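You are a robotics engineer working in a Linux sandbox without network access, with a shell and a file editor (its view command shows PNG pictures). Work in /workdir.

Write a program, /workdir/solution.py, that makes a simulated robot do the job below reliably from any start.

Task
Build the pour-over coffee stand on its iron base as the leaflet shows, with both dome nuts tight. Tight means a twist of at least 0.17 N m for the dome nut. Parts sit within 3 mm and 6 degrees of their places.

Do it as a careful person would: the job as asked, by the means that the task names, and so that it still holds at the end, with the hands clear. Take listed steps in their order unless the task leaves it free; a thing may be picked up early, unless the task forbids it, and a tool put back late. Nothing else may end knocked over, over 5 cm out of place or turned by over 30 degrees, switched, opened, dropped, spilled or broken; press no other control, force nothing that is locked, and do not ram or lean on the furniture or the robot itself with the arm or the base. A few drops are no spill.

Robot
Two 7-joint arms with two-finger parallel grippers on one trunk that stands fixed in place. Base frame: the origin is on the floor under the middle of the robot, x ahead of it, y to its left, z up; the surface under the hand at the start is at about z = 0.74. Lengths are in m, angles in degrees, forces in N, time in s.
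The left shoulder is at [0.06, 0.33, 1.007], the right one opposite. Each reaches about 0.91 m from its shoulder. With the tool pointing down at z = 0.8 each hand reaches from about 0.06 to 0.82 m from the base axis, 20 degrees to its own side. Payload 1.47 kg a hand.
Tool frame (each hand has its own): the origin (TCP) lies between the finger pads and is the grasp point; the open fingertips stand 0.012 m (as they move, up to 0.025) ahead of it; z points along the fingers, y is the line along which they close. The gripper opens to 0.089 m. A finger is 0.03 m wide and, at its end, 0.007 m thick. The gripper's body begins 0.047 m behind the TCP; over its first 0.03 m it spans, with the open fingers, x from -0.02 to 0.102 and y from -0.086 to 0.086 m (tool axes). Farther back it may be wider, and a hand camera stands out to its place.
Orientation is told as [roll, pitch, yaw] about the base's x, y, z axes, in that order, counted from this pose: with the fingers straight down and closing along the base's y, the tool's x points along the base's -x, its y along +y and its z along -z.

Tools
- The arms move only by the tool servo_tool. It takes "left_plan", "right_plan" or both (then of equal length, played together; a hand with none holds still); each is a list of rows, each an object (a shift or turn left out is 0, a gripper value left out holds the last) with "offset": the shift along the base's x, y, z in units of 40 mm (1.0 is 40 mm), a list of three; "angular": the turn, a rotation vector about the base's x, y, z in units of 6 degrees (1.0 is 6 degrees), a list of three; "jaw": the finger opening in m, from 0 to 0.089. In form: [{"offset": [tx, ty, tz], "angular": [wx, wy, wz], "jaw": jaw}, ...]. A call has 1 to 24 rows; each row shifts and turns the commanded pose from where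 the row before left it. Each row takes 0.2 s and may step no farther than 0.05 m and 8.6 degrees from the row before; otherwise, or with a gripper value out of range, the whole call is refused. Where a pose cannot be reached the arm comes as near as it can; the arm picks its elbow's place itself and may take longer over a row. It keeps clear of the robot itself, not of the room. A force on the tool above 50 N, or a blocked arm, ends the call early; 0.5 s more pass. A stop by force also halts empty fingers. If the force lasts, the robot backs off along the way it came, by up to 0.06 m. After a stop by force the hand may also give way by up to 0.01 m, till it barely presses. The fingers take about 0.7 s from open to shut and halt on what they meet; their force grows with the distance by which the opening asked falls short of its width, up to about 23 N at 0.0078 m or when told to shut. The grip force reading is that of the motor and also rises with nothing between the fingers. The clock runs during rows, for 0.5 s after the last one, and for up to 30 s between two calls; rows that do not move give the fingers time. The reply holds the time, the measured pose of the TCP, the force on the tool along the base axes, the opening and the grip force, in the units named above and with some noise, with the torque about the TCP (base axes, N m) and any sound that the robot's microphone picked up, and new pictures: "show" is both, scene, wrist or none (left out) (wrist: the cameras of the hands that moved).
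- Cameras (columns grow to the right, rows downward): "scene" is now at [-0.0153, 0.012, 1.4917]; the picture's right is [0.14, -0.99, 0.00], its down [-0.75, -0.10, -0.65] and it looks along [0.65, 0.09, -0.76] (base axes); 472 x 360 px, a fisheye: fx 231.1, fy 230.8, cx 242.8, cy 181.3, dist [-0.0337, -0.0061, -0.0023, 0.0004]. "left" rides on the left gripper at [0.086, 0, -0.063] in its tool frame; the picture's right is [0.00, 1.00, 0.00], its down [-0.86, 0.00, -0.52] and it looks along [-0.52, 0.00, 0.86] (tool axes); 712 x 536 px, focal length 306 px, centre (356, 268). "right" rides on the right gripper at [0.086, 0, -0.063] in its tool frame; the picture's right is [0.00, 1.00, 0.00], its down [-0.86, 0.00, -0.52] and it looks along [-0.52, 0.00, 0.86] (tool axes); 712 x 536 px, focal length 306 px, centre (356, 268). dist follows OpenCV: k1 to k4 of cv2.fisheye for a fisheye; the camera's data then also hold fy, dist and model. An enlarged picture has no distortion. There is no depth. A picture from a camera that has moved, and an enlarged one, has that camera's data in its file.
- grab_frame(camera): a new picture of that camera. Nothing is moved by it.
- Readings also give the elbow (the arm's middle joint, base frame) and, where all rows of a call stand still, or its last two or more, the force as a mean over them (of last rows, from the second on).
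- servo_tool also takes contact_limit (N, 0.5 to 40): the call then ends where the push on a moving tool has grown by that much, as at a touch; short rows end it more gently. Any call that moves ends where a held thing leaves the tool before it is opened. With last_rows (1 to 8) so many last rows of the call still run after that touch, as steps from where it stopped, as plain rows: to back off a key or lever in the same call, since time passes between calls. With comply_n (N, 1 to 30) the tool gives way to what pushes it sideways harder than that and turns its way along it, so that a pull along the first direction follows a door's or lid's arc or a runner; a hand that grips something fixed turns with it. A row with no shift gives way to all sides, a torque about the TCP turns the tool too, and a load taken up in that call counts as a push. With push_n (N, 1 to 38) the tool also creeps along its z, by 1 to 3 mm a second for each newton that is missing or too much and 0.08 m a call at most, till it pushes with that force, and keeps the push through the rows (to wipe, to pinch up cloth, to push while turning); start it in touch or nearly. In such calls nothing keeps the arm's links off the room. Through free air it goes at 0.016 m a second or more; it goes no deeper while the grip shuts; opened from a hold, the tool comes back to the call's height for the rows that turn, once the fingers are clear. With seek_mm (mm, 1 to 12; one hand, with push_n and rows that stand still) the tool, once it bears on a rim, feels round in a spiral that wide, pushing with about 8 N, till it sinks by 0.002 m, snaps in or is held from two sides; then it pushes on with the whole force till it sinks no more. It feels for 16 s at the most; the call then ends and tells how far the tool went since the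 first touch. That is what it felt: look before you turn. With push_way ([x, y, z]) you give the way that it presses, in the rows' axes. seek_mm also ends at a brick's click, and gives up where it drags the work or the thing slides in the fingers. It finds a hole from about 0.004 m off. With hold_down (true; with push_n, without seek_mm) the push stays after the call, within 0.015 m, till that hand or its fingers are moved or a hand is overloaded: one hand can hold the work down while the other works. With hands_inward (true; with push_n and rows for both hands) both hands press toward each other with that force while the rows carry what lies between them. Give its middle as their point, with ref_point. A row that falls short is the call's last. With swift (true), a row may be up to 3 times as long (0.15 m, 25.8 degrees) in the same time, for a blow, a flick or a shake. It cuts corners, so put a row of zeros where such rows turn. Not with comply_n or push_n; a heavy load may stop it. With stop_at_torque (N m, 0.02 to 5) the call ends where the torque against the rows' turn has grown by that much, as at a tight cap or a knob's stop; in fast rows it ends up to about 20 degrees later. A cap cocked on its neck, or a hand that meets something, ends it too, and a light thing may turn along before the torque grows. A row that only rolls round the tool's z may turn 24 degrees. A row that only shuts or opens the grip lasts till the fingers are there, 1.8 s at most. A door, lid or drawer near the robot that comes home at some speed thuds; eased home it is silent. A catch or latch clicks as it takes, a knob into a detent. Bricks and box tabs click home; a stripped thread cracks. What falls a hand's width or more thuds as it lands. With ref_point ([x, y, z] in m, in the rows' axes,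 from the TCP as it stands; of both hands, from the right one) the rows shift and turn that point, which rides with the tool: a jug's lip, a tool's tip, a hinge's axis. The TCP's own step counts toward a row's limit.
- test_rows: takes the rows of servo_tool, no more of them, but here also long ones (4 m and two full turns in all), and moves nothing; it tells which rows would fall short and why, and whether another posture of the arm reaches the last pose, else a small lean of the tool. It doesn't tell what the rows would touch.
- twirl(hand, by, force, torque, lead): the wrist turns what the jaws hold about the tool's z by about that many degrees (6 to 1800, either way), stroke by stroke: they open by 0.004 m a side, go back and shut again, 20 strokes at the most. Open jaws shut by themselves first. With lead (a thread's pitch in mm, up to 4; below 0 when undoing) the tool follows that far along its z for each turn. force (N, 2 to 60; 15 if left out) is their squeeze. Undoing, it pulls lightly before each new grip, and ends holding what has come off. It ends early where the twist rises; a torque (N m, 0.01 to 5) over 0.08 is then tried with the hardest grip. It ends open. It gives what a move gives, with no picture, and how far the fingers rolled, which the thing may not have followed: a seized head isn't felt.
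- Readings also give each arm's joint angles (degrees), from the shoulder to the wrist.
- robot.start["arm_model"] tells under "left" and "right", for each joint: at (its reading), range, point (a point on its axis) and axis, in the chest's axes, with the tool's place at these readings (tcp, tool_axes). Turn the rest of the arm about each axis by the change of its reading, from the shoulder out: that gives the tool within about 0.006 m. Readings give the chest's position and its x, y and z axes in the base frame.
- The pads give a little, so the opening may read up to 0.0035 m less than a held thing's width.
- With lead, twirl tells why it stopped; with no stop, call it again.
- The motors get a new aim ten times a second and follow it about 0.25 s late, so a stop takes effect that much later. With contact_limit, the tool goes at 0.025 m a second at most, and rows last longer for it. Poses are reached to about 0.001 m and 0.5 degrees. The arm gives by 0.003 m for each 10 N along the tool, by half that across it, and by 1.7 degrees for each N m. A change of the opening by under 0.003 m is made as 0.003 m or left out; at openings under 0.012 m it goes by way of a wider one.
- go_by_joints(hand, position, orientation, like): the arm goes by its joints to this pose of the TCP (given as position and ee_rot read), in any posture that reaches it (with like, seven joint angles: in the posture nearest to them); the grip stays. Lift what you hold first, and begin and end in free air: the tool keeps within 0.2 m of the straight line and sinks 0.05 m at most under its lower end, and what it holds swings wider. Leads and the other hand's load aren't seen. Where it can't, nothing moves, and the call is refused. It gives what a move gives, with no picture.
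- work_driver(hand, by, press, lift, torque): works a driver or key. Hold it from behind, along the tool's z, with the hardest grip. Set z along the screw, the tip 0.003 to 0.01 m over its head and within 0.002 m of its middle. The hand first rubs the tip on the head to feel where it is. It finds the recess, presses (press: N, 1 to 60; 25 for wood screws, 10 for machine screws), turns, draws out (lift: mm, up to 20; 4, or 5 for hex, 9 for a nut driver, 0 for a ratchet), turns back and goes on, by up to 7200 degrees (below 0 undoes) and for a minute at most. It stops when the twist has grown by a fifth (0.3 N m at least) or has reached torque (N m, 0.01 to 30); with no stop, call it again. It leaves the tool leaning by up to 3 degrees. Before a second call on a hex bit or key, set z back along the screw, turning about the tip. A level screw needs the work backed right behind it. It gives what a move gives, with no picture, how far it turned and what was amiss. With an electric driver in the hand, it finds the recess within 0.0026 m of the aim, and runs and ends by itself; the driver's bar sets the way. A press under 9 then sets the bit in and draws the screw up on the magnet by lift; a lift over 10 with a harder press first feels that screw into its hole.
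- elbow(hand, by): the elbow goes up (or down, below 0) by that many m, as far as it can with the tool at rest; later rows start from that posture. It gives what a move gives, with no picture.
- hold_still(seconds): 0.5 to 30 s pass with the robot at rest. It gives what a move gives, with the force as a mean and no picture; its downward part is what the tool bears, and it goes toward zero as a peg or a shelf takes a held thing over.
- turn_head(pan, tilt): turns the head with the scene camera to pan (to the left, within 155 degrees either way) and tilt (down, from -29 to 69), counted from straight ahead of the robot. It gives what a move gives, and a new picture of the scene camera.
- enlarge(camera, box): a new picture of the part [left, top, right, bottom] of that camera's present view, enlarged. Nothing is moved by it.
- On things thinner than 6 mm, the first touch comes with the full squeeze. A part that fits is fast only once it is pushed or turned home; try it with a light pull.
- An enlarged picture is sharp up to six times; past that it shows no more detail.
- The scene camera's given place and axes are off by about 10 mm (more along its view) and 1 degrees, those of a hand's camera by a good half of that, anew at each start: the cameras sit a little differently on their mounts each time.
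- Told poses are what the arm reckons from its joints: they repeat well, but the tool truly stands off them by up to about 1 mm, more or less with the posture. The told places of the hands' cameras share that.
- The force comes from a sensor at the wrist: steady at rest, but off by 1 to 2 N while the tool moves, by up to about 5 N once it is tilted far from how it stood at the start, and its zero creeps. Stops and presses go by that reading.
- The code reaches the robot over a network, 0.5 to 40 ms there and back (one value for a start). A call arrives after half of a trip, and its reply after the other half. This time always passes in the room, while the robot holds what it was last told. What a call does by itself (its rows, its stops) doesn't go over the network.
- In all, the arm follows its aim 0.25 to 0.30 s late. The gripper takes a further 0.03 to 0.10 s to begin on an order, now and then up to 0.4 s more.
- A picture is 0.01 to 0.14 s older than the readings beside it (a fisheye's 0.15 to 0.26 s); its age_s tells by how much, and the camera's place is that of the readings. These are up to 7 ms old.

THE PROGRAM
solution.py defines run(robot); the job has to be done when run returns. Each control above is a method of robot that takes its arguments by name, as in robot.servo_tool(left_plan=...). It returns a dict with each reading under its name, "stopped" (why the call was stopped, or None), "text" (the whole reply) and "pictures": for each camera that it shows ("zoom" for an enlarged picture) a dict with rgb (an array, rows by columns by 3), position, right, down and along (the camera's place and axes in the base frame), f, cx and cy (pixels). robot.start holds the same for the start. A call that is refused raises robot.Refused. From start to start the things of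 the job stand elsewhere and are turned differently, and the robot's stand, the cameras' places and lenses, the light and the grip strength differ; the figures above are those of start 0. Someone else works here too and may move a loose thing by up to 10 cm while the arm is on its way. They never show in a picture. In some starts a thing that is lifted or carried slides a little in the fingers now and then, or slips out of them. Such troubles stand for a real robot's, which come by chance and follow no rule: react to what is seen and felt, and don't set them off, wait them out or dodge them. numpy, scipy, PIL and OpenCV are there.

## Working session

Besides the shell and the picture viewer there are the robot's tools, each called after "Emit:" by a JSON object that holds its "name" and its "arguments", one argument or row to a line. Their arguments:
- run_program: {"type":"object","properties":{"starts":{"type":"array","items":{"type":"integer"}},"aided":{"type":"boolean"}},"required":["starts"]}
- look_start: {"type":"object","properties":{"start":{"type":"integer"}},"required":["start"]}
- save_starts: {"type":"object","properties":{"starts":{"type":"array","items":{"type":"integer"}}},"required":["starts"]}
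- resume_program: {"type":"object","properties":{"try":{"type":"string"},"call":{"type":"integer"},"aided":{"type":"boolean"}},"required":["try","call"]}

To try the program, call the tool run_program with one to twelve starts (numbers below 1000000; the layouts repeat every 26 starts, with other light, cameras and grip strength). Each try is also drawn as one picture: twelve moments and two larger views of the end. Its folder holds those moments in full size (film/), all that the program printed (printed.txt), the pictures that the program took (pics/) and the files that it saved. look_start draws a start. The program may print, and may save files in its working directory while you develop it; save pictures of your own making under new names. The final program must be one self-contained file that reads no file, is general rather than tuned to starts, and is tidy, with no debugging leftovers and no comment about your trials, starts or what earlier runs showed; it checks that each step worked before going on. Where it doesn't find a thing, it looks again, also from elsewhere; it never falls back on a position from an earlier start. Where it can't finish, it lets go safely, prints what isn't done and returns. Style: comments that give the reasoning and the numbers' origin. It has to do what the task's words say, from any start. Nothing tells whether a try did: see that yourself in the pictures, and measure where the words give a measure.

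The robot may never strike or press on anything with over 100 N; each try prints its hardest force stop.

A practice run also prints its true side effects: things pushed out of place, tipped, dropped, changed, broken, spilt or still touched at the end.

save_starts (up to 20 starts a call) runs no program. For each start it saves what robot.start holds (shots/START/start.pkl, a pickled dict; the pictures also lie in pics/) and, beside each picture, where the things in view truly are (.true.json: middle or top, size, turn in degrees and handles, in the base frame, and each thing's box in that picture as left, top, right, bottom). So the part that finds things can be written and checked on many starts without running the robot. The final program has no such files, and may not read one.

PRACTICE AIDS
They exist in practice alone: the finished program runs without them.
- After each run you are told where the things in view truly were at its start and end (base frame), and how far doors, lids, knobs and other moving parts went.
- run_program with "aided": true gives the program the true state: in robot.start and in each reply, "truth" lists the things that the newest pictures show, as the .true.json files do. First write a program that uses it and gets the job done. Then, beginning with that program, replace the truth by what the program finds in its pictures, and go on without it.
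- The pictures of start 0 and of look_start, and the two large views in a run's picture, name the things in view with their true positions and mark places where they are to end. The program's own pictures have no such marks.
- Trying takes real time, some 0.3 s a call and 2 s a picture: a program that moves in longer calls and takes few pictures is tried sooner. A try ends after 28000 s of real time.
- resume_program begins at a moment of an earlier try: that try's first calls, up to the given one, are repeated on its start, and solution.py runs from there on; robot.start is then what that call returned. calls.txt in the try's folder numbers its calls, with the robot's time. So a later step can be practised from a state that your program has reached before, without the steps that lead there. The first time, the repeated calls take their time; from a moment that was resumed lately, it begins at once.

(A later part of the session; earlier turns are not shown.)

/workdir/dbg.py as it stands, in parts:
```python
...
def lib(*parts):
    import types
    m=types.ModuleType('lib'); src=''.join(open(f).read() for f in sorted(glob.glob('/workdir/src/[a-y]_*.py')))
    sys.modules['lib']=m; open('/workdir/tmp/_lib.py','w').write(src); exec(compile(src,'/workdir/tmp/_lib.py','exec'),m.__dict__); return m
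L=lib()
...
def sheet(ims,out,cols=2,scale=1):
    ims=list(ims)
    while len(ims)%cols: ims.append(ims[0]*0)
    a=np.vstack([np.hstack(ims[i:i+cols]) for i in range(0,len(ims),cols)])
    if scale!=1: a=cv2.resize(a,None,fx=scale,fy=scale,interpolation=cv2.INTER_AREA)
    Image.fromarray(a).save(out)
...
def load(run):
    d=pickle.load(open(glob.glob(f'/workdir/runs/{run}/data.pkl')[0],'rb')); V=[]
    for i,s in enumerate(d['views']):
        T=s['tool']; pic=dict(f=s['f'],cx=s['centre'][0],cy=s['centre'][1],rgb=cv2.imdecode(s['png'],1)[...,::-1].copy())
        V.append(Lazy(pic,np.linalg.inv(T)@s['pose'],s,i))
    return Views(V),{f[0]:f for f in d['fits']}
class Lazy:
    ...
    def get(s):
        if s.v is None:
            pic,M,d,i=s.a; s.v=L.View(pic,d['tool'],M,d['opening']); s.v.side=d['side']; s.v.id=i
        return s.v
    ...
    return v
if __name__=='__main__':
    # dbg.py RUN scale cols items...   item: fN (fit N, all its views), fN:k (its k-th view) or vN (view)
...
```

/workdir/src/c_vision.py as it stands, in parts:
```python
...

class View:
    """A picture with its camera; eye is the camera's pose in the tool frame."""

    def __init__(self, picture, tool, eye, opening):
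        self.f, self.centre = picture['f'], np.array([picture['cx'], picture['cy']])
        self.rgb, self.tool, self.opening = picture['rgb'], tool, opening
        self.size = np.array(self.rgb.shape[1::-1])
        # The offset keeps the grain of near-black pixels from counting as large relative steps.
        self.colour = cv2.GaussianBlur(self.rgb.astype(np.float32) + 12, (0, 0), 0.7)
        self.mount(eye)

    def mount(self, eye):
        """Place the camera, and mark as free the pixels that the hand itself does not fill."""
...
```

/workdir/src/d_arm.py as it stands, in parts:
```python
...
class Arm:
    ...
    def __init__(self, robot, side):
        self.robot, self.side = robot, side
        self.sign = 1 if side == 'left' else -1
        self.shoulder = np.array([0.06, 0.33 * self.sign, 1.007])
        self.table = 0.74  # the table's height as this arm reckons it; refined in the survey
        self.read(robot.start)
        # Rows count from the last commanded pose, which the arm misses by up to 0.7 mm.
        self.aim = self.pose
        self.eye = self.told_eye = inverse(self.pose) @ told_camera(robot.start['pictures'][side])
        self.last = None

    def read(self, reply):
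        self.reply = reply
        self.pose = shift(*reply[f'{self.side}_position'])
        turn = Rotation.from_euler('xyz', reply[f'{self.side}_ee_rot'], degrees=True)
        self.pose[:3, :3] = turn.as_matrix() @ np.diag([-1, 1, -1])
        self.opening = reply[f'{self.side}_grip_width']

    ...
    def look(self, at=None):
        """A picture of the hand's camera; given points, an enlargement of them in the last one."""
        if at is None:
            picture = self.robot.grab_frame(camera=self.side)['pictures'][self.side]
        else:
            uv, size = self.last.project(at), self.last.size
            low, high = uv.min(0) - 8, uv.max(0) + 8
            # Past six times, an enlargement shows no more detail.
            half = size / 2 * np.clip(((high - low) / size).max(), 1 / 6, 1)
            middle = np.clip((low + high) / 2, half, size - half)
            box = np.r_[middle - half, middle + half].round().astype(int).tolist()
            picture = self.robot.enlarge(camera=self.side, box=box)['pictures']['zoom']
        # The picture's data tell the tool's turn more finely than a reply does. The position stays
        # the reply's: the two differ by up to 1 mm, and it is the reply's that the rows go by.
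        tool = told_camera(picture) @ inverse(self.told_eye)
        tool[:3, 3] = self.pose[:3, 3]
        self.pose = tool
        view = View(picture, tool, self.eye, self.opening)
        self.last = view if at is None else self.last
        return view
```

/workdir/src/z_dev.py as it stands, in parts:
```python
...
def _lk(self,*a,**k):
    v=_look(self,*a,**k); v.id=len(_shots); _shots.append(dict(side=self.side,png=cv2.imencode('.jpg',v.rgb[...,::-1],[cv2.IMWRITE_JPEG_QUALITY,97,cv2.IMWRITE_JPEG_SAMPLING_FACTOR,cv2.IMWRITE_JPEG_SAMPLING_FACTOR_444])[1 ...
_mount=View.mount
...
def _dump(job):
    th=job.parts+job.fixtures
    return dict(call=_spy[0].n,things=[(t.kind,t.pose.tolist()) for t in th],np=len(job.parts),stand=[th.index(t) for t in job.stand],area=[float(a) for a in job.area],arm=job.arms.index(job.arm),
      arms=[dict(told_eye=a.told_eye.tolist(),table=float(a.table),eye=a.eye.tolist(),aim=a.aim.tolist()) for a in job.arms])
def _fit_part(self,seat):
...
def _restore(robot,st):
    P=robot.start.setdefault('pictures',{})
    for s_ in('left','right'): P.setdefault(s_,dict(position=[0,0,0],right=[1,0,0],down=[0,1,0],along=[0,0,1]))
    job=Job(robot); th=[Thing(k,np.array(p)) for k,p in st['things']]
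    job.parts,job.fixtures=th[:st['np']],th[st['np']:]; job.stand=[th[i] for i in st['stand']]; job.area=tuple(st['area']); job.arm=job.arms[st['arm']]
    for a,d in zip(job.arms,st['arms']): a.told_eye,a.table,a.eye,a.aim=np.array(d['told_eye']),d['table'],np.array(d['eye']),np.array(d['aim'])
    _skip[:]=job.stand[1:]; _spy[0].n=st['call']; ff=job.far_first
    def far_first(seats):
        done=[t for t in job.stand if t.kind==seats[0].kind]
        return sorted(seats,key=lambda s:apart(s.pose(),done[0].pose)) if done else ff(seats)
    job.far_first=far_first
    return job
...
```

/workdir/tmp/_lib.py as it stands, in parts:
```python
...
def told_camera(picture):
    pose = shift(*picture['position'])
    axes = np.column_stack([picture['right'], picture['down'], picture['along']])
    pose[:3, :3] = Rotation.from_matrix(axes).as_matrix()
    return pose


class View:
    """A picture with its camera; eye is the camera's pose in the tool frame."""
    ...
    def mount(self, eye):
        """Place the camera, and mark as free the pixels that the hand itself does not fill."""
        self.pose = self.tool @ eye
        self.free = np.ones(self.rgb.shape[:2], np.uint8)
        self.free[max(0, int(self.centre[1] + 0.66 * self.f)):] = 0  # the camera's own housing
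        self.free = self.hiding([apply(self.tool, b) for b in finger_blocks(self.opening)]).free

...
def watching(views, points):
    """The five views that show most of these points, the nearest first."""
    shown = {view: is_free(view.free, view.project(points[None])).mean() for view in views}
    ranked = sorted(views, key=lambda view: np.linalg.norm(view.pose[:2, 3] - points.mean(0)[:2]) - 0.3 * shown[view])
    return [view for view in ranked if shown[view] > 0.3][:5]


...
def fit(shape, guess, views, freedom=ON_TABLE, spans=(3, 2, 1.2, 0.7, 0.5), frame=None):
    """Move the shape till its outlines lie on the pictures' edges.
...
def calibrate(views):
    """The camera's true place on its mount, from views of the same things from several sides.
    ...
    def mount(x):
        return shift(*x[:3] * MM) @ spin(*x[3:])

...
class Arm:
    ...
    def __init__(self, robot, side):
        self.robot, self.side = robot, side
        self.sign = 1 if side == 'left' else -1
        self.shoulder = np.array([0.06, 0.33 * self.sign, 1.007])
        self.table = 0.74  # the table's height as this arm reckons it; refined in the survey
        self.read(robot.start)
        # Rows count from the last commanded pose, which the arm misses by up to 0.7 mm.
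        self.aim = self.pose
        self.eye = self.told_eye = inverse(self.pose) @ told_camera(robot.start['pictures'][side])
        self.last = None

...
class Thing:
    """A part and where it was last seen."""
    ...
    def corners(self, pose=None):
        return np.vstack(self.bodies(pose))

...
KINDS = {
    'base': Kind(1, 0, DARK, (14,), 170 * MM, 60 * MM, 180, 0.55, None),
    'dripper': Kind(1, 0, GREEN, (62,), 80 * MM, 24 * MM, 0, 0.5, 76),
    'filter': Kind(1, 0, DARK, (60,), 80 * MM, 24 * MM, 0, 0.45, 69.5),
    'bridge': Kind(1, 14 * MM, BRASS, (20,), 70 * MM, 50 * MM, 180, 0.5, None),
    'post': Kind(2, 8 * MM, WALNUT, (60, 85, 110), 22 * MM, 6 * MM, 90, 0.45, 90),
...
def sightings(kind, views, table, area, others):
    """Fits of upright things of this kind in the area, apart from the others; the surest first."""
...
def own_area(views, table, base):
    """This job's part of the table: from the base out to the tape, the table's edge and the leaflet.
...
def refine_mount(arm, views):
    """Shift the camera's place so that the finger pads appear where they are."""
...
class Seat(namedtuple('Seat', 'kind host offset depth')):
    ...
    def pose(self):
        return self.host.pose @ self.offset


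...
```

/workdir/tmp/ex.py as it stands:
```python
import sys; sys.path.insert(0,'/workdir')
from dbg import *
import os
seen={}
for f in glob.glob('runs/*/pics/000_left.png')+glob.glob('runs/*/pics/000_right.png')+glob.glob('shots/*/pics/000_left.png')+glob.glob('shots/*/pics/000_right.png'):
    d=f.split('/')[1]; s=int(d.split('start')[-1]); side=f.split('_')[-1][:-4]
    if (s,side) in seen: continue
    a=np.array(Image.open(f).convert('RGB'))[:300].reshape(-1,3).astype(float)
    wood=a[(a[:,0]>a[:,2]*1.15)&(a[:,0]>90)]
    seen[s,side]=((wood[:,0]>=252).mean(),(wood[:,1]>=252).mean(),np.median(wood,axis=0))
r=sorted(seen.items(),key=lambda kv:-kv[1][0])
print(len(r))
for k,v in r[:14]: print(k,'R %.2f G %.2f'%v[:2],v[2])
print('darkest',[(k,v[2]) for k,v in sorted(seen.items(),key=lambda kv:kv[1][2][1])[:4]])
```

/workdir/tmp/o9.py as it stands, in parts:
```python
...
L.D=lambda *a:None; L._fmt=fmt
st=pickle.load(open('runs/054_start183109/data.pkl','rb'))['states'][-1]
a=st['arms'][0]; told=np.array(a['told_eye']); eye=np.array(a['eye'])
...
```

```bash
cd /workdir && cat > tmp/sv.py <<'E'
import sys; sys.path.insert(0,'/workdir')
from dbg import *
import os,types
L.D=lambda *a:None; L._fmt=fmt
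def pic(f):
    j=json.load(open(f[:-4]+'.json')); j['rgb']=np.array(Image.open(f).convert('RGB')); return j
TOLD=np.array(pickle.load(open('runs/054_start183109/data.pkl','rb'))['states'][-1]['arms'][0]['told_eye'])
def surveys(run,rounds=1,first=0):
    """rebuild the survey views of a run from its pictures (told eye from the first picture, whose tool pose is level)"""
    d=glob.glob(f'/workdir/runs/{run}/pics/')[0]; out=[]
    for side in('left','right'):
        fs=sorted((f for f in glob.glob(d+f'*_{side}.png')),key=lambda s:int(os.path.basename(s).split('_')[0]))
        c0=L.told_camera(pic(fs[0])); R=np.diag([-1.,1,-1]); told=np.eye(4); told[:3,:3]=R.T@c0[:3,:3]
        told[:3,3]=TOLD[:3,3]
        arm=types.SimpleNamespace(eye=told,opening=0.0888,side=side,table=0.74)
        views=[L.View(p,L.told_camera(p)@np.linalg.inv(told),told,0.0888) for p in map(pic,fs[1+7*first:8+7*first])]
        c=L.calibrate(views)
        if c is None: print('no calib',side); c=np.eye(4)
        arm.eye=arm.eye@c
        for v in views: v.mount(arm.eye)
        L.refine_mount(arm,views)
        for v in views: v.mount(arm.eye)
        out.append(views)
    return out
def report(own,verbose=True):
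    views=own[0]+own[1]; parts=[]; area=L.TABLE_AREA; res=[]
    for kind,f in L.KINDS.items():
        found=L.sightings(kind,views,0.74,area,parts)
        res.append((kind,[(np.round(s.pose[:2,3]*1e3).astype(int).tolist(),round(s.support,2)) for s in found[:f.count+1]]))
        if verbose: print(' ',kind,f.support,res[-1][1])
        parts+=[L.Thing(kind,s.pose) for s in found[:f.count]]
        if kind=='base': area=L.own_area(views,0.74,parts[0]); verbose and print('  area',np.round(area,3))
    return parts,res
if __name__=='__main__':
    for k in range(3):
        print('round',k); own=surveys('059_start396173',first=k); parts,_=report(own)
        for side,vs in zip('LR',own):
            print(' ',side,[(p.kind,round(L.fit(p.shape,p.pose,L.watching(vs,p.corners()) or vs[:1]).support,2)) for p in parts])
E
python3 tmp/sv.py
```

```text
round 0
  base 0.55 [([657, -51], 0.96), ([546, 279], 0.19)]
  area [ 0.26   0.773 -0.327  0.24 ]
  dripper 0.5 [([526, -285], 0.93), ([722, -225], 0.4)]
  filter 0.45 [([722, -226], 0.83), ([276, -259], 0.17)]
  bridge 0.5 [([536, -107], 0.92), ([649, -348], 0.26)]
  post 0.45 [([773, -2], 0.8), ([768, -63], 0.69), ([283, 233], 0.14)]
  beaker 0.45 [([761, 36], 0.25), ([656, 199], 0.21)]
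  nut 0.6 [([472, 129], 0.92), ([443, -24], 0.87), ([266, -331], 0.4)]
  L [('base', 0.92), ('dripper', 0.96), ('filter', 0.99), ('bridge', 0.92), ('post', 0.73), ('post', 0.81), ('beaker', 0.29), ('nut', 0.99), ('nut', 0.78)]
  R [('base', 0.96), ('dripper', 0.94), ('filter', 0.83), ('bridge', 0.93), ('post', 0.79), ('post', 0.75), ('beaker', 0.19), ('nut', 0.87), ('nut', 0.98)]
round 1
  base 0.55 [([657, -51], 0.95), ([543, 280], 0.19)]
  area [ 0.26   0.77  -0.327  0.243]
  dripper 0.5 [([526, -285], 0.95), ([722, -226], 0.37)]
  filter 0.45 [([722, -226], 0.84), ([747, -24], 0.15)]
  bridge 0.5 [([536, -107], 0.95), ([802, -6], 0.27)]
  post 0.45 [([768, -62], 0.69), ([294, 236], 0.1), ([263, -301], 0.09)]
  beaker 0.45 [([775, 43], 0.31), ([665, 76], 0.3)]
  nut 0.6 [([443, -24], 0.87), ([473, 128], 0.77), ([313, -337], 0.37)]
  L [('base', 0.88), ('dripper', 0.98), ('filter', 1.0), ('bridge', 0.96), ('post', 0.75), ('post', 0.11), ('beaker', 0.31), ('nut', 0.73), ('nut', 0.77)]
  R [('base', 0.95), ('dripper', 0.95), ('filter', 0.85), ('bridge', 0.95), ('post', 0.73), ('post', 0.0), ('beaker', 0.22), ('nut', 1.0), ('nut', 0.85)]
round 2
  base 0.55 [([657, -52], 0.93), ([547, 279], 0.19)]
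  area [ 0.26   0.773 -0.33   0.234]
  dripper 0.5 [([526, -286], 0.86), ([721, -227], 0.39)]
  filter 0.45 [([722, -228], 0.84), ([699, 133], 0.12)]
  bridge 0.5 [([536, -107], 0.91), ([802, -7], 0.27)]
  post 0.45 [([768, -62], 0.71), ([773, -2], 0.68), ([268, -299], 0.14)]
  beaker 0.45 [([708, 126], 0.38), ([774, 35], 0.28)]
  nut 0.6 [([473, 128], 0.94), ([443, -24], 0.92), ([324, -336], 0.33)]
  L [('base', 0.93), ('dripper', 0.98), ('filter', 0.87), ('bridge', 0.89), ('post', 0.81), ('post', 0.74), ('beaker', 0.4), ('nut', 0.92), ('nut', 0.73)]
  R [('base', 0.94), ('dripper', 0.85), ('filter', 0.88), ('bridge', 0.91), ('post', 0.73), ('post', 0.68), ('beaker', 0.58), ('nut', 0.88), ('nut', 0.89)]
```

Emit:
{"name": "save_starts", "arguments": {
  "starts": [700000,700001,700002,700003,700004,700005,700006,700007,700008,700009,700010,700011,700012,700013,700014,700015,700016,700017,700018,700019]
}}

```text
shots/700000: start.pkl, pics/000_scene.true.json, pics/000_right.true.json, pics/000_left.true.json
shots/700001: start.pkl, pics/000_scene.true.json, pics/000_right.true.json, pics/000_left.true.json
shots/700002: start.pkl, pics/000_scene.true.json, pics/000_right.true.json, pics/000_left.true.json
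shots/700003: start.pkl, pics/000_scene.true.json, pics/000_right.true.json, pics/000_left.true.json
shots/700004: start.pkl, pics/000_scene.true.json, pics/000_right.true.json, pics/000_left.true.json
shots/700005: start.pkl, pics/000_scene.true.json, pics/000_right.true.json, pics/000_left.true.json
shots/700006: start.pkl, pics/000_scene.true.json, pics/000_right.true.json, pics/000_left.true.json
shots/700007: start.pkl, pics/000_scene.true.json, pics/000_right.true.json, pics/000_left.true.json
shots/700008: start.pkl, pics/000_scene.true.json, pics/000_right.true.json, pics/000_left.true.json
shots/700009: start.pkl, pics/000_scene.true.json, pics/000_right.true.json, pics/000_left.true.json
shots/700010: start.pkl, pics/000_scene.true.json, pics/000_right.true.json, pics/000_left.true.json
shots/700011: start.pkl, pics/000_scene.true.json, pics/000_right.true.json, pics/000_left.true.json
shots/700012: start.pkl, pics/000_scene.true.json, pics/000_right.true.json, pics/000_left.true.json
shots/700013: start.pkl, pics/000_scene.true.json, pics/000_right.true.json, pics/000_left.true.json
shots/700014: start.pkl, pics/000_scene.true.json, pics/000_right.true.json, pics/000_left.true.json
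shots/700015: start.pkl, pics/000_scene.true.json, pics/000_right.true.json, pics/000_left.true.json
shots/700016: start.pkl, pics/000_scene.true.json, pics/000_right.true.json, pics/000_left.true.json
shots/700017: start.pkl, pics/000_scene.true.json, pics/000_right.true.json, pics/000_left.true.json
shots/700018: start.pkl, pics/000_scene.true.json, pics/000_right.true.json, pics/000_left.true.json
shots/700019: start.pkl, pics/000_scene.true.json, pics/000_right.true.json, pics/000_left.true.json
```

```bash
cd /workdir; df -h . | tail -1; du -sh runs shots; python3 tmp/ex.py | head -9
```

```text
/dev/vda        252G  7.0G   75G   9% /
5.0G	runs
130M	shots
100
(396173, 'left') R 0.60 G 0.07 [254. 219. 162.]
(10, 'right') R 0.47 G 0.06 [250. 213. 157.]
(396173, 'right') R 0.03 G 0.00 [222. 181. 131.]
(364120, 'right') R 0.02 G 0.00 [218. 174. 121.]
(84567, 'left') R 0.02 G 0.00 [214. 183. 138.]
(310681, 'left') R 0.01 G 0.00 [205. 168. 120.]
(700004, 'left') R 0.01 G 0.00 [196. 156. 116.]
(7, 'left') R 0.01 G 0.00 [172. 141. 101.]
```

Emit:
{"name": "save_starts", "arguments": {
  "starts": [700020,700021,700022,700023,700024,700025,700026,700027,700028,700029,700030,700031,700032,700033,700034,700035,700036,700037,700038,700039]
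}}

```text
shots/700020: start.pkl, pics/000_scene.true.json, pics/000_right.true.json, pics/000_left.true.json
shots/700021: start.pkl, pics/000_scene.true.json, pics/000_right.true.json, pics/000_left.true.json
shots/700022: start.pkl, pics/000_scene.true.json, pics/000_right.true.json, pics/000_left.true.json
shots/700023: start.pkl, pics/000_scene.true.json, pics/000_right.true.json, pics/000_left.true.json
shots/700024: start.pkl, pics/000_scene.true.json, pics/000_right.true.json, pics/000_left.true.json
shots/700025: start.pkl, pics/000_scene.true.json, pics/000_right.true.json, pics/000_left.true.json
shots/700026: start.pkl, pics/000_scene.true.json, pics/000_right.true.json, pics/000_left.true.json
shots/700027: start.pkl, pics/000_scene.true.json, pics/000_right.true.json, pics/000_left.true.json
shots/700028: start.pkl, pics/000_scene.true.json, pics/000_right.true.json, pics/000_left.true.json
shots/700029: start.pkl, pics/000_scene.true.json, pics/000_right.true.json, pics/000_left.true.json
shots/700030: start.pkl, pics/000_scene.true.json, pics/000_right.true.json, pics/000_left.true.json
shots/700031: start.pkl, pics/000_scene.true.json, pics/000_right.true.json, pics/000_left.true.json
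shots/700032: start.pkl, pics/000_scene.true.json, pics/000_right.true.json, pics/000_left.true.json
shots/700033: start.pkl, pics/000_scene.true.json, pics/000_right.true.json, pics/000_left.true.json
shots/700034: start.pkl, pics/000_scene.true.json, pics/000_right.true.json, pics/000_left.true.json
shots/700035: start.pkl, pics/000_scene.true.json, pics/000_right.true.json, pics/000_left.true.json
shots/700036: start.pkl, pics/000_scene.true.json, pics/000_right.true.json, pics/000_left.true.json
shots/700037: start.pkl, pics/000_scene.true.json, pics/000_right.true.json, pics/000_left.true.json
shots/700038: start.pkl, pics/000_scene.true.json, pics/000_right.true.json, pics/000_left.true.json
shots/700039: start.pkl, pics/000_scene.true.json, pics/000_right.true.json, pics/000_left.true.json
```

Emit:
{"name": "save_starts", "arguments": {
  "starts": [700040,700041,700042,700043,700044,700045,700046,700047,700048,700049,700050,700051,700052,700053,700054,700055,700056,700057,700058,700059]
}}

```text
shots/700040: start.pkl, pics/000_scene.true.json, pics/000_right.true.json, pics/000_left.true.json
shots/700041: start.pkl, pics/000_scene.true.json, pics/000_right.true.json, pics/000_left.true.json
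shots/700042: start.pkl, pics/000_scene.true.json, pics/000_right.true.json, pics/000_left.true.json
shots/700043: start.pkl, pics/000_scene.true.json, pics/000_right.true.json, pics/000_left.true.json
shots/700044: start.pkl, pics/000_scene.true.json, pics/000_right.true.json, pics/000_left.true.json
shots/700045: start.pkl, pics/000_scene.true.json, pics/000_right.true.json, pics/000_left.true.json
shots/700046: start.pkl, pics/000_scene.true.json, pics/000_right.true.json, pics/000_left.true.json
shots/700047: start.pkl, pics/000_scene.true.json, pics/000_right.true.json, pics/000_left.true.json
shots/700048: start.pkl, pics/000_scene.true.json, pics/000_right.true.json, pics/000_left.true.json
shots/700049: start.pkl, pics/000_scene.true.json, pics/000_right.true.json, pics/000_left.true.json
shots/700050: start.pkl, pics/000_scene.true.json, pics/000_right.true.json, pics/000_left.true.json
shots/700051: start.pkl, pics/000_scene.true.json, pics/000_right.true.json, pics/000_left.true.json
shots/700052: start.pkl, pics/000_scene.true.json, pics/000_right.true.json, pics/000_left.true.json
shots/700053: start.pkl, pics/000_scene.true.json, pics/000_right.true.json, pics/000_left.true.json
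shots/700054: start.pkl, pics/000_scene.true.json, pics/000_right.true.json, pics/000_left.true.json
shots/700055: start.pkl, pics/000_scene.true.json, pics/000_right.true.json, pics/000_left.true.json
shots/700056: start.pkl, pics/000_scene.true.json, pics/000_right.true.json, pics/000_left.true.json
shots/700057: start.pkl, pics/000_scene.true.json, pics/000_right.true.json, pics/000_left.true.json
shots/700058: start.pkl, pics/000_scene.true.json, pics/000_right.true.json, pics/000_left.true.json
shots/700059: start.pkl, pics/000_scene.true.json, pics/000_right.true.json, pics/000_left.true.json
```

Emit:
{"name": "save_starts", "arguments": {
  "starts": [700060,700061,700062,700063,700064,700065,700066,700067,700068,700069,700070,700071,700072,700073,700074,700075,700076,700077,700078,700079]
}}

```text
shots/700060: start.pkl, pics/000_scene.true.json, pics/000_right.true.json, pics/000_left.true.json
shots/700061: start.pkl, pics/000_scene.true.json, pics/000_right.true.json, pics/000_left.true.json
shots/700062: start.pkl, pics/000_scene.true.json, pics/000_right.true.json, pics/000_left.true.json
shots/700063: start.pkl, pics/000_scene.true.json, pics/000_right.true.json, pics/000_left.true.json
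shots/700064: start.pkl, pics/000_scene.true.json, pics/000_right.true.json, pics/000_left.true.json
shots/700065: start.pkl, pics/000_scene.true.json, pics/000_right.true.json, pics/000_left.true.json
shots/700066: start.pkl, pics/000_scene.true.json, pics/000_right.true.json, pics/000_left.true.json
shots/700067: start.pkl, pics/000_scene.true.json, pics/000_right.true.json, pics/000_left.true.json
shots/700068: start.pkl, pics/000_scene.true.json, pics/000_right.true.json, pics/000_left.true.json
shots/700069: start.pkl, pics/000_scene.true.json, pics/000_right.true.json, pics/000_left.true.json
shots/700070: start.pkl, pics/000_scene.true.json, pics/000_right.true.json, pics/000_left.true.json
shots/700071: start.pkl, pics/000_scene.true.json, pics/000_right.true.json, pics/000_left.true.json
shots/700072: start.pkl, pics/000_scene.true.json, pics/000_right.true.json, pics/000_left.true.json
shots/700073: start.pkl, pics/000_scene.true.json, pics/000_right.true.json, pics/000_left.true.json
shots/700074: start.pkl, pics/000_scene.true.json, pics/000_right.true.json, pics/000_left.true.json
shots/700075: start.pkl, pics/000_scene.true.json, pics/000_right.true.json, pics/000_left.true.json
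shots/700076: start.pkl, pics/000_scene.true.json, pics/000_right.true.json, pics/000_left.true.json
shots/700077: start.pkl, pics/000_scene.true.json, pics/000_right.true.json, pics/000_left.true.json
shots/700078: start.pkl, pics/000_scene.true.json, pics/000_right.true.json, pics/000_left.true.json
shots/700079: start.pkl, pics/000_scene.true.json, pics/000_right.true.json, pics/000_left.true.json
```

Emit:
{"name": "save_starts", "arguments": {
  "starts": [700080,700081,700082,700083,700084,700085,700086,700087,700088,700089,700090,700091,700092,700093,700094,700095,700096,700097,700098,700099]
}}

```text
shots/700080: start.pkl, pics/000_scene.true.json, pics/000_right.true.json, pics/000_left.true.json
shots/700081: start.pkl, pics/000_scene.true.json, pics/000_right.true.json, pics/000_left.true.json
shots/700082: start.pkl, pics/000_scene.true.json, pics/000_right.true.json, pics/000_left.true.json
shots/700083: start.pkl, pics/000_scene.true.json, pics/000_right.true.json, pics/000_left.true.json
shots/700084: start.pkl, pics/000_scene.true.json, pics/000_right.true.json, pics/000_left.true.json
shots/700085: start.pkl, pics/000_scene.true.json, pics/000_right.true.json, pics/000_left.true.json
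shots/700086: start.pkl, pics/000_scene.true.json, pics/000_right.true.json, pics/000_left.true.json
shots/700087: start.pkl, pics/000_scene.true.json, pics/000_right.true.json, pics/000_left.true.json
shots/700088: start.pkl, pics/000_scene.true.json, pics/000_right.true.json, pics/000_left.true.json
shots/700089: start.pkl, pics/000_scene.true.json, pics/000_right.true.json, pics/000_left.true.json
shots/700090: start.pkl, pics/000_scene.true.json, pics/000_right.true.json, pics/000_left.true.json
shots/700091: start.pkl, pics/000_scene.true.json, pics/000_right.true.json, pics/000_left.true.json
shots/700092: start.pkl, pics/000_scene.true.json, pics/000_right.true.json, pics/000_left.true.json
shots/700093: start.pkl, pics/000_scene.true.json, pics/000_right.true.json, pics/000_left.true.json
shots/700094: start.pkl, pics/000_scene.true.json, pics/000_right.true.json, pics/000_left.true.json
shots/700095: start.pkl, pics/000_scene.true.json, pics/000_right.true.json, pics/000_left.true.json
shots/700096: start.pkl, pics/000_scene.true.json, pics/000_right.true.json, pics/000_left.true.json
shots/700097: start.pkl, pics/000_scene.true.json, pics/000_right.true.json, pics/000_left.true.json
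shots/700098: start.pkl, pics/000_scene.true.json, pics/000_right.true.json, pics/000_left.true.json
shots/700099: start.pkl, pics/000_scene.true.json, pics/000_right.true.json, pics/000_left.true.json
```

Emit:
{"name": "save_starts", "arguments": {
  "starts": [700100,700101,700102,700103,700104,700105,700106,700107,700108,700109,700110,700111,700112,700113,700114,700115,700116,700117,700118,700119]
}}

```text
shots/700100: start.pkl, pics/000_scene.true.json, pics/000_right.true.json, pics/000_left.true.json
shots/700101: start.pkl, pics/000_scene.true.json, pics/000_right.true.json, pics/000_left.true.json
shots/700102: start.pkl, pics/000_scene.true.json, pics/000_right.true.json, pics/000_left.true.json
shots/700103: start.pkl, pics/000_scene.true.json, pics/000_right.true.json, pics/000_left.true.json
shots/700104: start.pkl, pics/000_scene.true.json, pics/000_right.true.json, pics/000_left.true.json
shots/700105: start.pkl, pics/000_scene.true.json, pics/000_right.true.json, pics/000_left.true.json
shots/700106: start.pkl, pics/000_scene.true.json, pics/000_right.true.json, pics/000_left.true.json
shots/700107: start.pkl, pics/000_scene.true.json, pics/000_right.true.json, pics/000_left.true.json
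shots/700108: start.pkl, pics/000_scene.true.json, pics/000_right.true.json, pics/000_left.true.json
shots/700109: start.pkl, pics/000_scene.true.json, pics/000_right.true.json, pics/000_left.true.json
shots/700110: start.pkl, pics/000_scene.true.json, pics/000_right.true.json, pics/000_left.true.json
shots/700111: start.pkl, pics/000_scene.true.json, pics/000_right.true.json, pics/000_left.true.json
shots/700112: start.pkl, pics/000_scene.true.json, pics/000_right.true.json, pics/000_left.true.json
shots/700113: start.pkl, pics/000_scene.true.json, pics/000_right.true.json, pics/000_left.true.json
shots/700114: start.pkl, pics/000_scene.true.json, pics/000_right.true.json, pics/000_left.true.json
shots/700115: start.pkl, pics/000_scene.true.json, pics/000_right.true.json, pics/000_left.true.json
shots/700116: start.pkl, pics/000_scene.true.json, pics/000_right.true.json, pics/000_left.true.json
shots/700117: start.pkl, pics/000_scene.true.json, pics/000_right.true.json, pics/000_left.true.json
shots/700118: start.pkl, pics/000_scene.true.json, pics/000_right.true.json, pics/000_left.true.json
shots/700119: start.pkl, pics/000_scene.true.json, pics/000_right.true.json, pics/000_left.true.json
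```

```bash
cd /workdir && cat > tmp/ex2.py <<'E'
import sys; sys.path.insert(0,'/workdir')
from dbg import *
seen={}
for f in glob.glob('runs/*/pics/000_left.png')+glob.glob('runs/*/pics/000_right.png')+glob.glob('shots/*/pics/000_left.png')+glob.glob('shots/*/pics/000_right.png'):
    d=f.split('/')[1]; s=int(d.split('start')[-1]); side=f.split('_')[-1][0]
    if (s,side) in seen: continue
    im=np.array(Image.open(f).convert('RGB')); a=im[:300].reshape(-1,3).astype(float)
    w=a[(a[:,0]>a[:,2]*1.15)&(a[:,0]>70)]; m=np.median(w,axis=0)
    g=cv2.cvtColor(im,cv2.COLOR_RGB2GRAY).astype(np.float32)
    noise=np.median(abs(g-cv2.GaussianBlur(g,(0,0),1.5))[:300])/m[1]*100
    gr=lambda s:np.percentile(np.hypot(*np.gradient(cv2.GaussianBlur(g,(0,0),s) if s else g)),99.7)
    seen[s,side]=dict(clip=(w[:,0]>=252).mean(),G=m[1],RG=m[0]/m[1],GB=m[1]/m[2],noise=noise,sharp=gr(0)/gr(2))
print(len(seen))
for k in('clip','G','RG','GB','noise','sharp'):
    r=sorted(seen,key=lambda s:seen[s][k]); f=lambda s:'%d%s:%.2f'%(*s,seen[s][k])
    print(k,'med %.2f'%seen[r[len(r)//2]][k],'| low',*map(f,r[:4]),'| high',*map(f,r[::-1][:12 if k=='clip' else 4]))
E
python3 tmp/ex2.py
```

```text
300
clip med 0.00 | low 6l:0.00 299988l:0.00 2l:0.00 342734l:0.00 | high 396173l:0.59 10r:0.47 700088r:0.42 700116l:0.20 700110r:0.14 700051r:0.06 700115l:0.06 700101r:0.04 700084l:0.04 700108l:0.03 700101l:0.03 396173r:0.03
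G med 138.00 | low 700091l:75.00 700080l:93.00 700068l:94.00 700006l:101.00 | high 396173l:218.00 10r:213.00 700088r:206.00 700116l:192.00
RG med 1.23 | low 700060l:1.06 700000r:1.12 700096r:1.12 700099l:1.14 | high 700077l:1.37 700056l:1.34 700041l:1.33 700015l:1.31
GB med 1.41 | low 700095l:1.24 700106l:1.27 700015l:1.28 700060l:1.29 | high 12r:1.54 700074r:1.53 700010r:1.52 700087r:1.51
noise med 0.77 | low 700116l:0.35 396173l:0.39 700072r:0.41 700072l:0.45 | high 700113l:1.57 342734l:1.56 700091l:1.48 1l:1.40
sharp med 2.68 | low 700065l:1.85 700025l:1.92 700066l:1.94 321374r:1.95 | high 406866r:3.90 700098l:3.89 700041r:3.84 700057l:3.82
```

```bash
cd /workdir && python3 - <<'E'
from dbg import *
for f in('006_left','016_left','033_right'):
    a=np.array(Image.open(f'runs/059_start396173/pics/{f}.png').convert('RGB')).astype(float)
    a=(a[:300,20:480] if f[:3]=='006' else a[20:320,320:700] if f[:3]=='016' else a[:250,250:600]).reshape(-1,3)
    a=a[(a[:,1]/a[:,2]>1.15)&(a[:,1]/a[:,2]<1.55)]
    print(f)
    for b in range(70,230,12):
        s=a[(a[:,2]>=b)&(a[:,2]<b+12)]
        if len(s)>30: m=np.median(s,axis=0); print('  ',len(s),m,'R/G %.3f G/B %.3f'%(m[0]/m[1],m[1]/m[2]),'R p10',np.percentile(s[:,0],10))
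a=np.array(Image.open(f'runs/059_start396173/pics/006_left.png').convert('RGB'))
print('glass',a[305:312,385:395].mean((0,1)),a[350:358,385:395].mean((0,1)),'beside',a[305:312,420:430].mean((0,1)))
E
```

```text
006_left
   698 [142. 108.  75.] R/G 1.315 G/B 1.440 R p10 96.7
   875 [170. 128.  88.] R/G 1.328 G/B 1.455 R p10 123.4
   899 [191. 145.  99.] R/G 1.317 G/B 1.465 R p10 167.0
   1088 [208. 160. 112.] R/G 1.300 G/B 1.429 R p10 179.0
   1229 [230. 178. 123.] R/G 1.292 G/B 1.447 R p10 208.0
   1961 [250. 198. 137.] R/G 1.263 G/B 1.445 R p10 231.0
   7273 [254. 216. 149.] R/G 1.176 G/B 1.450 R p10 252.0
   21585 [255. 231. 161.] R/G 1.104 G/B 1.435 R p10 253.0
   35321 [255. 242. 172.] R/G 1.054 G/B 1.407 R p10 254.0
   31556 [255. 253. 183.] R/G 1.008 G/B 1.383 R p10 254.0
   16092 [255. 255. 193.] R/G 1.000 G/B 1.321 R p10 254.0
   1918 [255. 255. 204.] R/G 1.000 G/B 1.250 R p10 254.0
   241 [255. 255. 215.] R/G 1.000 G/B 1.186 R p10 254.0
016_left
   779 [139. 107.  76.] R/G 1.299 G/B 1.408 R p10 108.80000000000001
   1084 [150. 119.  87.] R/G 1.261 G/B 1.368 R p10 127.0
   979 [182. 140. 100.] R/G 1.300 G/B 1.400 R p10 137.0
   1231 [203. 159. 111.] R/G 1.277 G/B 1.432 R p10 194.0
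   1143 [226. 177. 124.] R/G 1.277 G/B 1.427 R p10 209.0
   2038 [247. 195. 137.] R/G 1.267 G/B 1.423 R p10 223.0
   5374 [254. 213. 149.] R/G 1.192 G/B 1.430 R p10 249.0
   10222 [255. 225. 160.] R/G 1.133 G/B 1.406 R p10 234.0
   13949 [255. 244. 172.] R/G 1.045 G/B 1.419 R p10 248.0
   21013 [255. 254. 184.] R/G 1.004 G/B 1.380 R p10 254.0
   18529 [255. 255. 195.] R/G 1.000 G/B 1.308 R p10 254.0
   8035 [255. 255. 205.] R/G 1.000 G/B 1.244 R p10 254.0
   474 [255. 255. 215.] R/G 1.000 G/B 1.186 R p10 254.0
033_right
   817 [135. 106.  76.] R/G 1.274 G/B 1.395 R p10 122.0
   5913 [163. 129.  90.] R/G 1.264 G/B 1.433 R p10 150.0
   16053 [173. 140. 100.] R/G 1.236 G/B 1.400 R p10 167.0
   18955 [188. 154. 113.] R/G 1.221 G/B 1.363 R p10 180.0
   23128 [203. 166. 123.] R/G 1.223 G/B 1.350 R p10 195.0
   12006 [213. 176. 133.] R/G 1.210 G/B 1.323 R p10 207.0
   2827 [222. 186. 146.] R/G 1.194 G/B 1.274 R p10 217.0
   168 [229. 194. 156.] R/G 1.180 G/B 1.244 R p10 217.0
   94 [255. 238. 171.] R/G 1.071 G/B 1.392 R p10 225.3
   79 [254. 237. 184.] R/G 1.072 G/B 1.288 R p10 236.8
   62 [255.  246.5 196. ] R/G 1.034 G/B 1.258 R p10 246.0
   47 [255. 254. 207.] R/G 1.004 G/B 1.227 R p10 254.0
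glass [183.42857143 164.07142857 123.64285714] [200.35  174.275 127.4  ] beside [231.75714286 174.92857143 116.48571429]<stdin>:5: RuntimeWarning: divide by zero encountered in divide
<stdin>:5: RuntimeWarning: invalid value encountered in divide
```

```bash
cd /workdir && python3 - <<'E'
def sub(f,a,b):
    s=open(f).read(); assert s.count(a)==1,(f,a,s.count(a)); open(f,'w').write(s.replace(a,b))
sub('src/c_vision.py','''class View:
    """A picture with its camera; eye is the camera's pose in the tool frame."""

    def __init__(self, picture, tool, eye, opening):
''','''def wood_colour(rgb):
    """The table's colour in a picture from above, as it would be if nothing were cut off at 255."""
    red, green, blue = rgb[:len(rgb) // 2].reshape(-1, 3).T + 1.0  # the fingers are in the lower half
    # Wood has about 1.4 times as much green as blue; paper and iron have less, and brass has more.
    wood = (green > 1.15 * blue) & (green < 1.7 * blue) & (blue > 30)
    whole = wood & (red < 245)
    if whole.sum() < 100:
        return np.ones(3)
    return np.median(np.c_[red, green, blue][whole] / blue[whole, None], axis=0) * np.median(blue[wood])


def unclipped(rgb, wood):
    """The picture with what an overexposed table loses above 255 filled in from the next channel.

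    Glass shows only as a tint, which is lost where the table's red is cut off. From wood to paper,
    red over green falls with about the 0.65th power of green over blue. The table is nowhere more
    than 1.35 times as bright as its median, so a picture that is well exposed stays as it is.
    """
    red, green, blue = np.moveaxis((rgb + 1e-3) / wood, 2, 0)
    green = np.maximum(green, (rgb[..., 1] > 250) * np.minimum(blue, 1.35))
    red = np.maximum(red, (rgb[..., 0] > 250) * np.minimum(green * np.minimum(green / blue, 1) ** 0.65, 1.35))
    return np.float32(np.dstack([red, green, blue]) * wood)


class View:
    """A picture with its camera; eye is the camera's pose in the tool frame."""

    def __init__(self, picture, tool, eye, opening, wood):
''')
sub('src/c_vision.py',"cv2.GaussianBlur(self.rgb.astype(np.float32) + 12, (0, 0), 0.7)","cv2.GaussianBlur(unclipped(self.rgb, wood) + 12, (0, 0), 0.7)")
sub('src/d_arm.py','''        self.last = None

''','''        self.wood = wood_colour(robot.start['pictures'][side]['rgb'])
        self.last = None

''')
sub('src/d_arm.py',"View(picture, tool, self.eye, self.opening)","View(picture, tool, self.eye, self.opening, self.wood)")
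sub('tmp/sv.py',"told,0.0888) for p","told,0.0888,WOOD(pic(fs[0])['rgb'])) for p")
sub('tmp/sv.py',"def surveys(","WOOD=L.wood_colour\ndef surveys(")
sub('dbg.py',"L.View(pic,d['tool'],M,d['opening'])","L.View(pic,d['tool'],M,d['opening'],d.get('wood',np.ones(3)))")
sub('src/z_dev.py',"opening=v.opening))","opening=v.opening,wood=self.wood))")
sub('src/z_dev.py',"along=[0,0,1]))","along=[0,0,1],rgb=np.zeros((9,9,3),np.uint8)))")
sub('src/z_dev.py',"aim=a.aim.tolist())","aim=a.aim.tolist(),wood=a.wood.tolist())")
sub('src/z_dev.py',"    _skip[:]=job.stand[1:]","    for a,d in zip(job.arms,st['arms']): a.wood=np.array(d.get('wood',[1,1,1]))\n    _skip[:]=job.stand[1:]")
E
python3 - <<'E'
from dbg import *
for d,s in(('runs/059_start396173','left'),('runs/059_start396173','right'),('shots/10','right'),('shots/700088','right'),('shots/700116','left'),('shots/700110','right'),('shots/700091','left'),('shots/700060','left'),('shots/700077','left'),('shots/0','left')):
    w=L.wood_colour(np.array(Image.open(f'{d}/pics/000_{s}.png').convert('RGB'))); print(d,s,w.round(),'%.3f %.3f'%(w[0]/w[1],w[1]/w[2]))
E
python3 tmp/sv.py
```

```text
runs/059_start396173 left [324. 234. 161.] 1.387 1.450
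runs/059_start396173 right [222. 182. 134.] 1.222 1.357
shots/10 right [257. 217. 159.] 1.181 1.367
shots/700088 right [256. 211. 155.] 1.217 1.358
shots/700116 left [237. 198. 149.] 1.195 1.331
shots/700110 right [238. 191. 130.] 1.247 1.467
shots/700091 left [92. 71. 49.] 1.292 1.447
shots/700060 left [156. 146. 115.] 1.063 1.274
shots/700077 left [160. 119.  78.] 1.348 1.522
shots/0 left [140. 110.  75.] 1.263 1.473
round 0
  base 0.55 [([657, -51], 0.96), ([484, 279], 0.23)]
  area [ 0.26   0.83  -0.327  0.24 ]
  dripper 0.5 [([526, -285], 0.94), ([722, -225], 0.43)]
  filter 0.45 [([722, -226], 0.83), ([276, -259], 0.17)]
  bridge 0.5 [([536, -107], 0.92), ([652, -348], 0.25)]
  post 0.45 [([773, -2], 0.81), ([768, -62], 0.68), ([276, 235], 0.17)]
  beaker 0.45 [([705, 121], 0.88), ([808, 32], 0.31)]
  nut 0.6 [([443, -24], 0.98), ([472, 129], 0.91), ([417, -337], 0.38)]
  L [('base', 0.97), ('dripper', 0.96), ('filter', 0.99), ('bridge', 0.93), ('post', 0.71), ('post', 0.82), ('beaker', 0.88), ('nut', 0.98), ('nut', 0.99)]
  R [('base', 0.95), ('dripper', 0.93), ('filter', 0.83), ('bridge', 0.93), ('post', 0.79), ('post', 0.73), ('beaker', 0.75), ('nut', 0.96), ('nut', 0.86)]
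round 1
  base 0.55 [([657, -51], 0.97), ([550, 280], 0.19)]
  area [ 0.26   0.833 -0.327  0.243]
  dripper 0.5 [([526, -285], 0.96), ([722, -226], 0.37)]
  filter 0.45 [([722, -226], 0.84), ([830, -177], 0.23)]
  bridge 0.5 [([536, -107], 0.94), ([463, -304], 0.25)]
  post 0.45 [([768, -62], 0.68), ([773, -2], 0.67), ([293, 237], 0.1)]
  beaker 0.45 [([706, 121], 0.86), ([826, 40], 0.31)]
  nut 0.6 [([473, 128], 0.97), ([443, -25], 0.95), ([312, -337], 0.36)]
  L [('base', 0.97), ('dripper', 0.95), ('filter', 1.0), ('bridge', 0.94), ('post', 0.81), ('post', 0.71), ('beaker', 0.88), ('nut', 0.97), ('nut', 0.93)]
  R [('base', 0.96), ('dripper', 0.96), ('filter', 0.85), ('bridge', 0.96), ('post', 0.74), ('post', 0.69), ('beaker', 0.75), ('nut', 0.87), ('nut', 1.0)]
round 2
  base 0.55 [([657, -51], 0.94), ([546, 279], 0.19)]
  area [ 0.26   0.836 -0.327  0.234]
  dripper 0.5 [([526, -286], 0.84), ([721, -227], 0.42)]
  filter 0.45 [([722, -228], 0.86), ([832, -171], 0.24)]
  bridge 0.5 [([536, -107], 0.91), ([595, -353], 0.22)]
  post 0.45 [([768, -62], 0.71), ([773, -2], 0.69), ([267, -300], 0.14)]
  beaker 0.45 [([705, 121], 0.83), ([811, 26], 0.33)]
  nut 0.6 [([473, 129], 0.98), ([443, -24], 0.93), ([421, -337], 0.23)]
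  L [('base', 0.98), ('dripper', 0.93), ('filter', 0.87), ('bridge', 0.91), ('post', 0.8), ('post', 0.73), ('beaker', 0.89), ('nut', 0.99), ('nut', 0.89)]
  R [('base', 0.94), ('dripper', 0.86), ('filter', 0.87), ('bridge', 0.91), ('post', 0.72), ('post', 0.72), ('beaker', 0.72), ('nut', 0.85), ('nut', 0.89)]
```

```bash
cd /workdir && python3 - <<'E'
from dbg import *
for d,s in(('runs/059_start396173','left'),('runs/059_start396173','right'),('shots/10','right'),('shots/700088','right'),('shots/700116','left'),('shots/700110','right'),('shots/700051','right'),('shots/700115','left'),('shots/700060','left'),('shots/700077','left')):
    rgb=np.array(Image.open(f'{d}/pics/000_{s}.png').convert('RGB'))
    red,green,blue=rgb[:268].reshape(-1,3).T+1.0
    wood=(green>1.15*blue)&(green<1.7*blue)&(blue>30); whole=wood&(red<245); out=''
    for q in(0,50,75,90):
        w=whole&(blue>=np.percentile(blue[whole],q)); m=np.median(np.c_[red,green,blue][w]/blue[w,None],axis=0); out+=' | %.3f %.3f'%(m[0]/m[1],m[1])
    print(d[-6:],s,whole.sum(),out)
ims=[np.array(Image.open(f'{d}/pics/000_{s}.png').convert('RGB')) for d,s in(('runs/059_start396173','left'),('shots/700088','right'),('shots/700116','left'),('shots/700091','left'),('shots/700060','left'),('shots/700077','left'))]
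sheet(ims,'tmp/a.png',3,0.55)
E
```

```text
396173 left 29632  | 1.387 1.450 | 1.354 1.444 | 1.369 1.517 | 1.299 1.467
396173 right 157928  | 1.222 1.357 | 1.213 1.338 | 1.206 1.327 | 1.199 1.313
ots/10 right 74873  | 1.181 1.367 | 1.171 1.340 | 1.164 1.329 | 1.162 1.318
700088 right 69283  | 1.217 1.358 | 1.212 1.345 | 1.206 1.331 | 1.199 1.316
700116 left 85230  | 1.195 1.331 | 1.185 1.313 | 1.180 1.301 | 1.174 1.288
700110 right 123016  | 1.247 1.467 | 1.239 1.445 | 1.232 1.430 | 1.226 1.414
700051 right 155803  | 1.258 1.422 | 1.250 1.403 | 1.245 1.388 | 1.242 1.374
700115 left 132168  | 1.198 1.365 | 1.188 1.338 | 1.181 1.316 | 1.175 1.301
700060 left 128485  | 1.063 1.274 | 1.051 1.256 | 1.047 1.241 | 1.044 1.233
700077 left 171398  | 1.348 1.522 | 1.340 1.483 | 1.327 1.452 | 1.323 1.436
```

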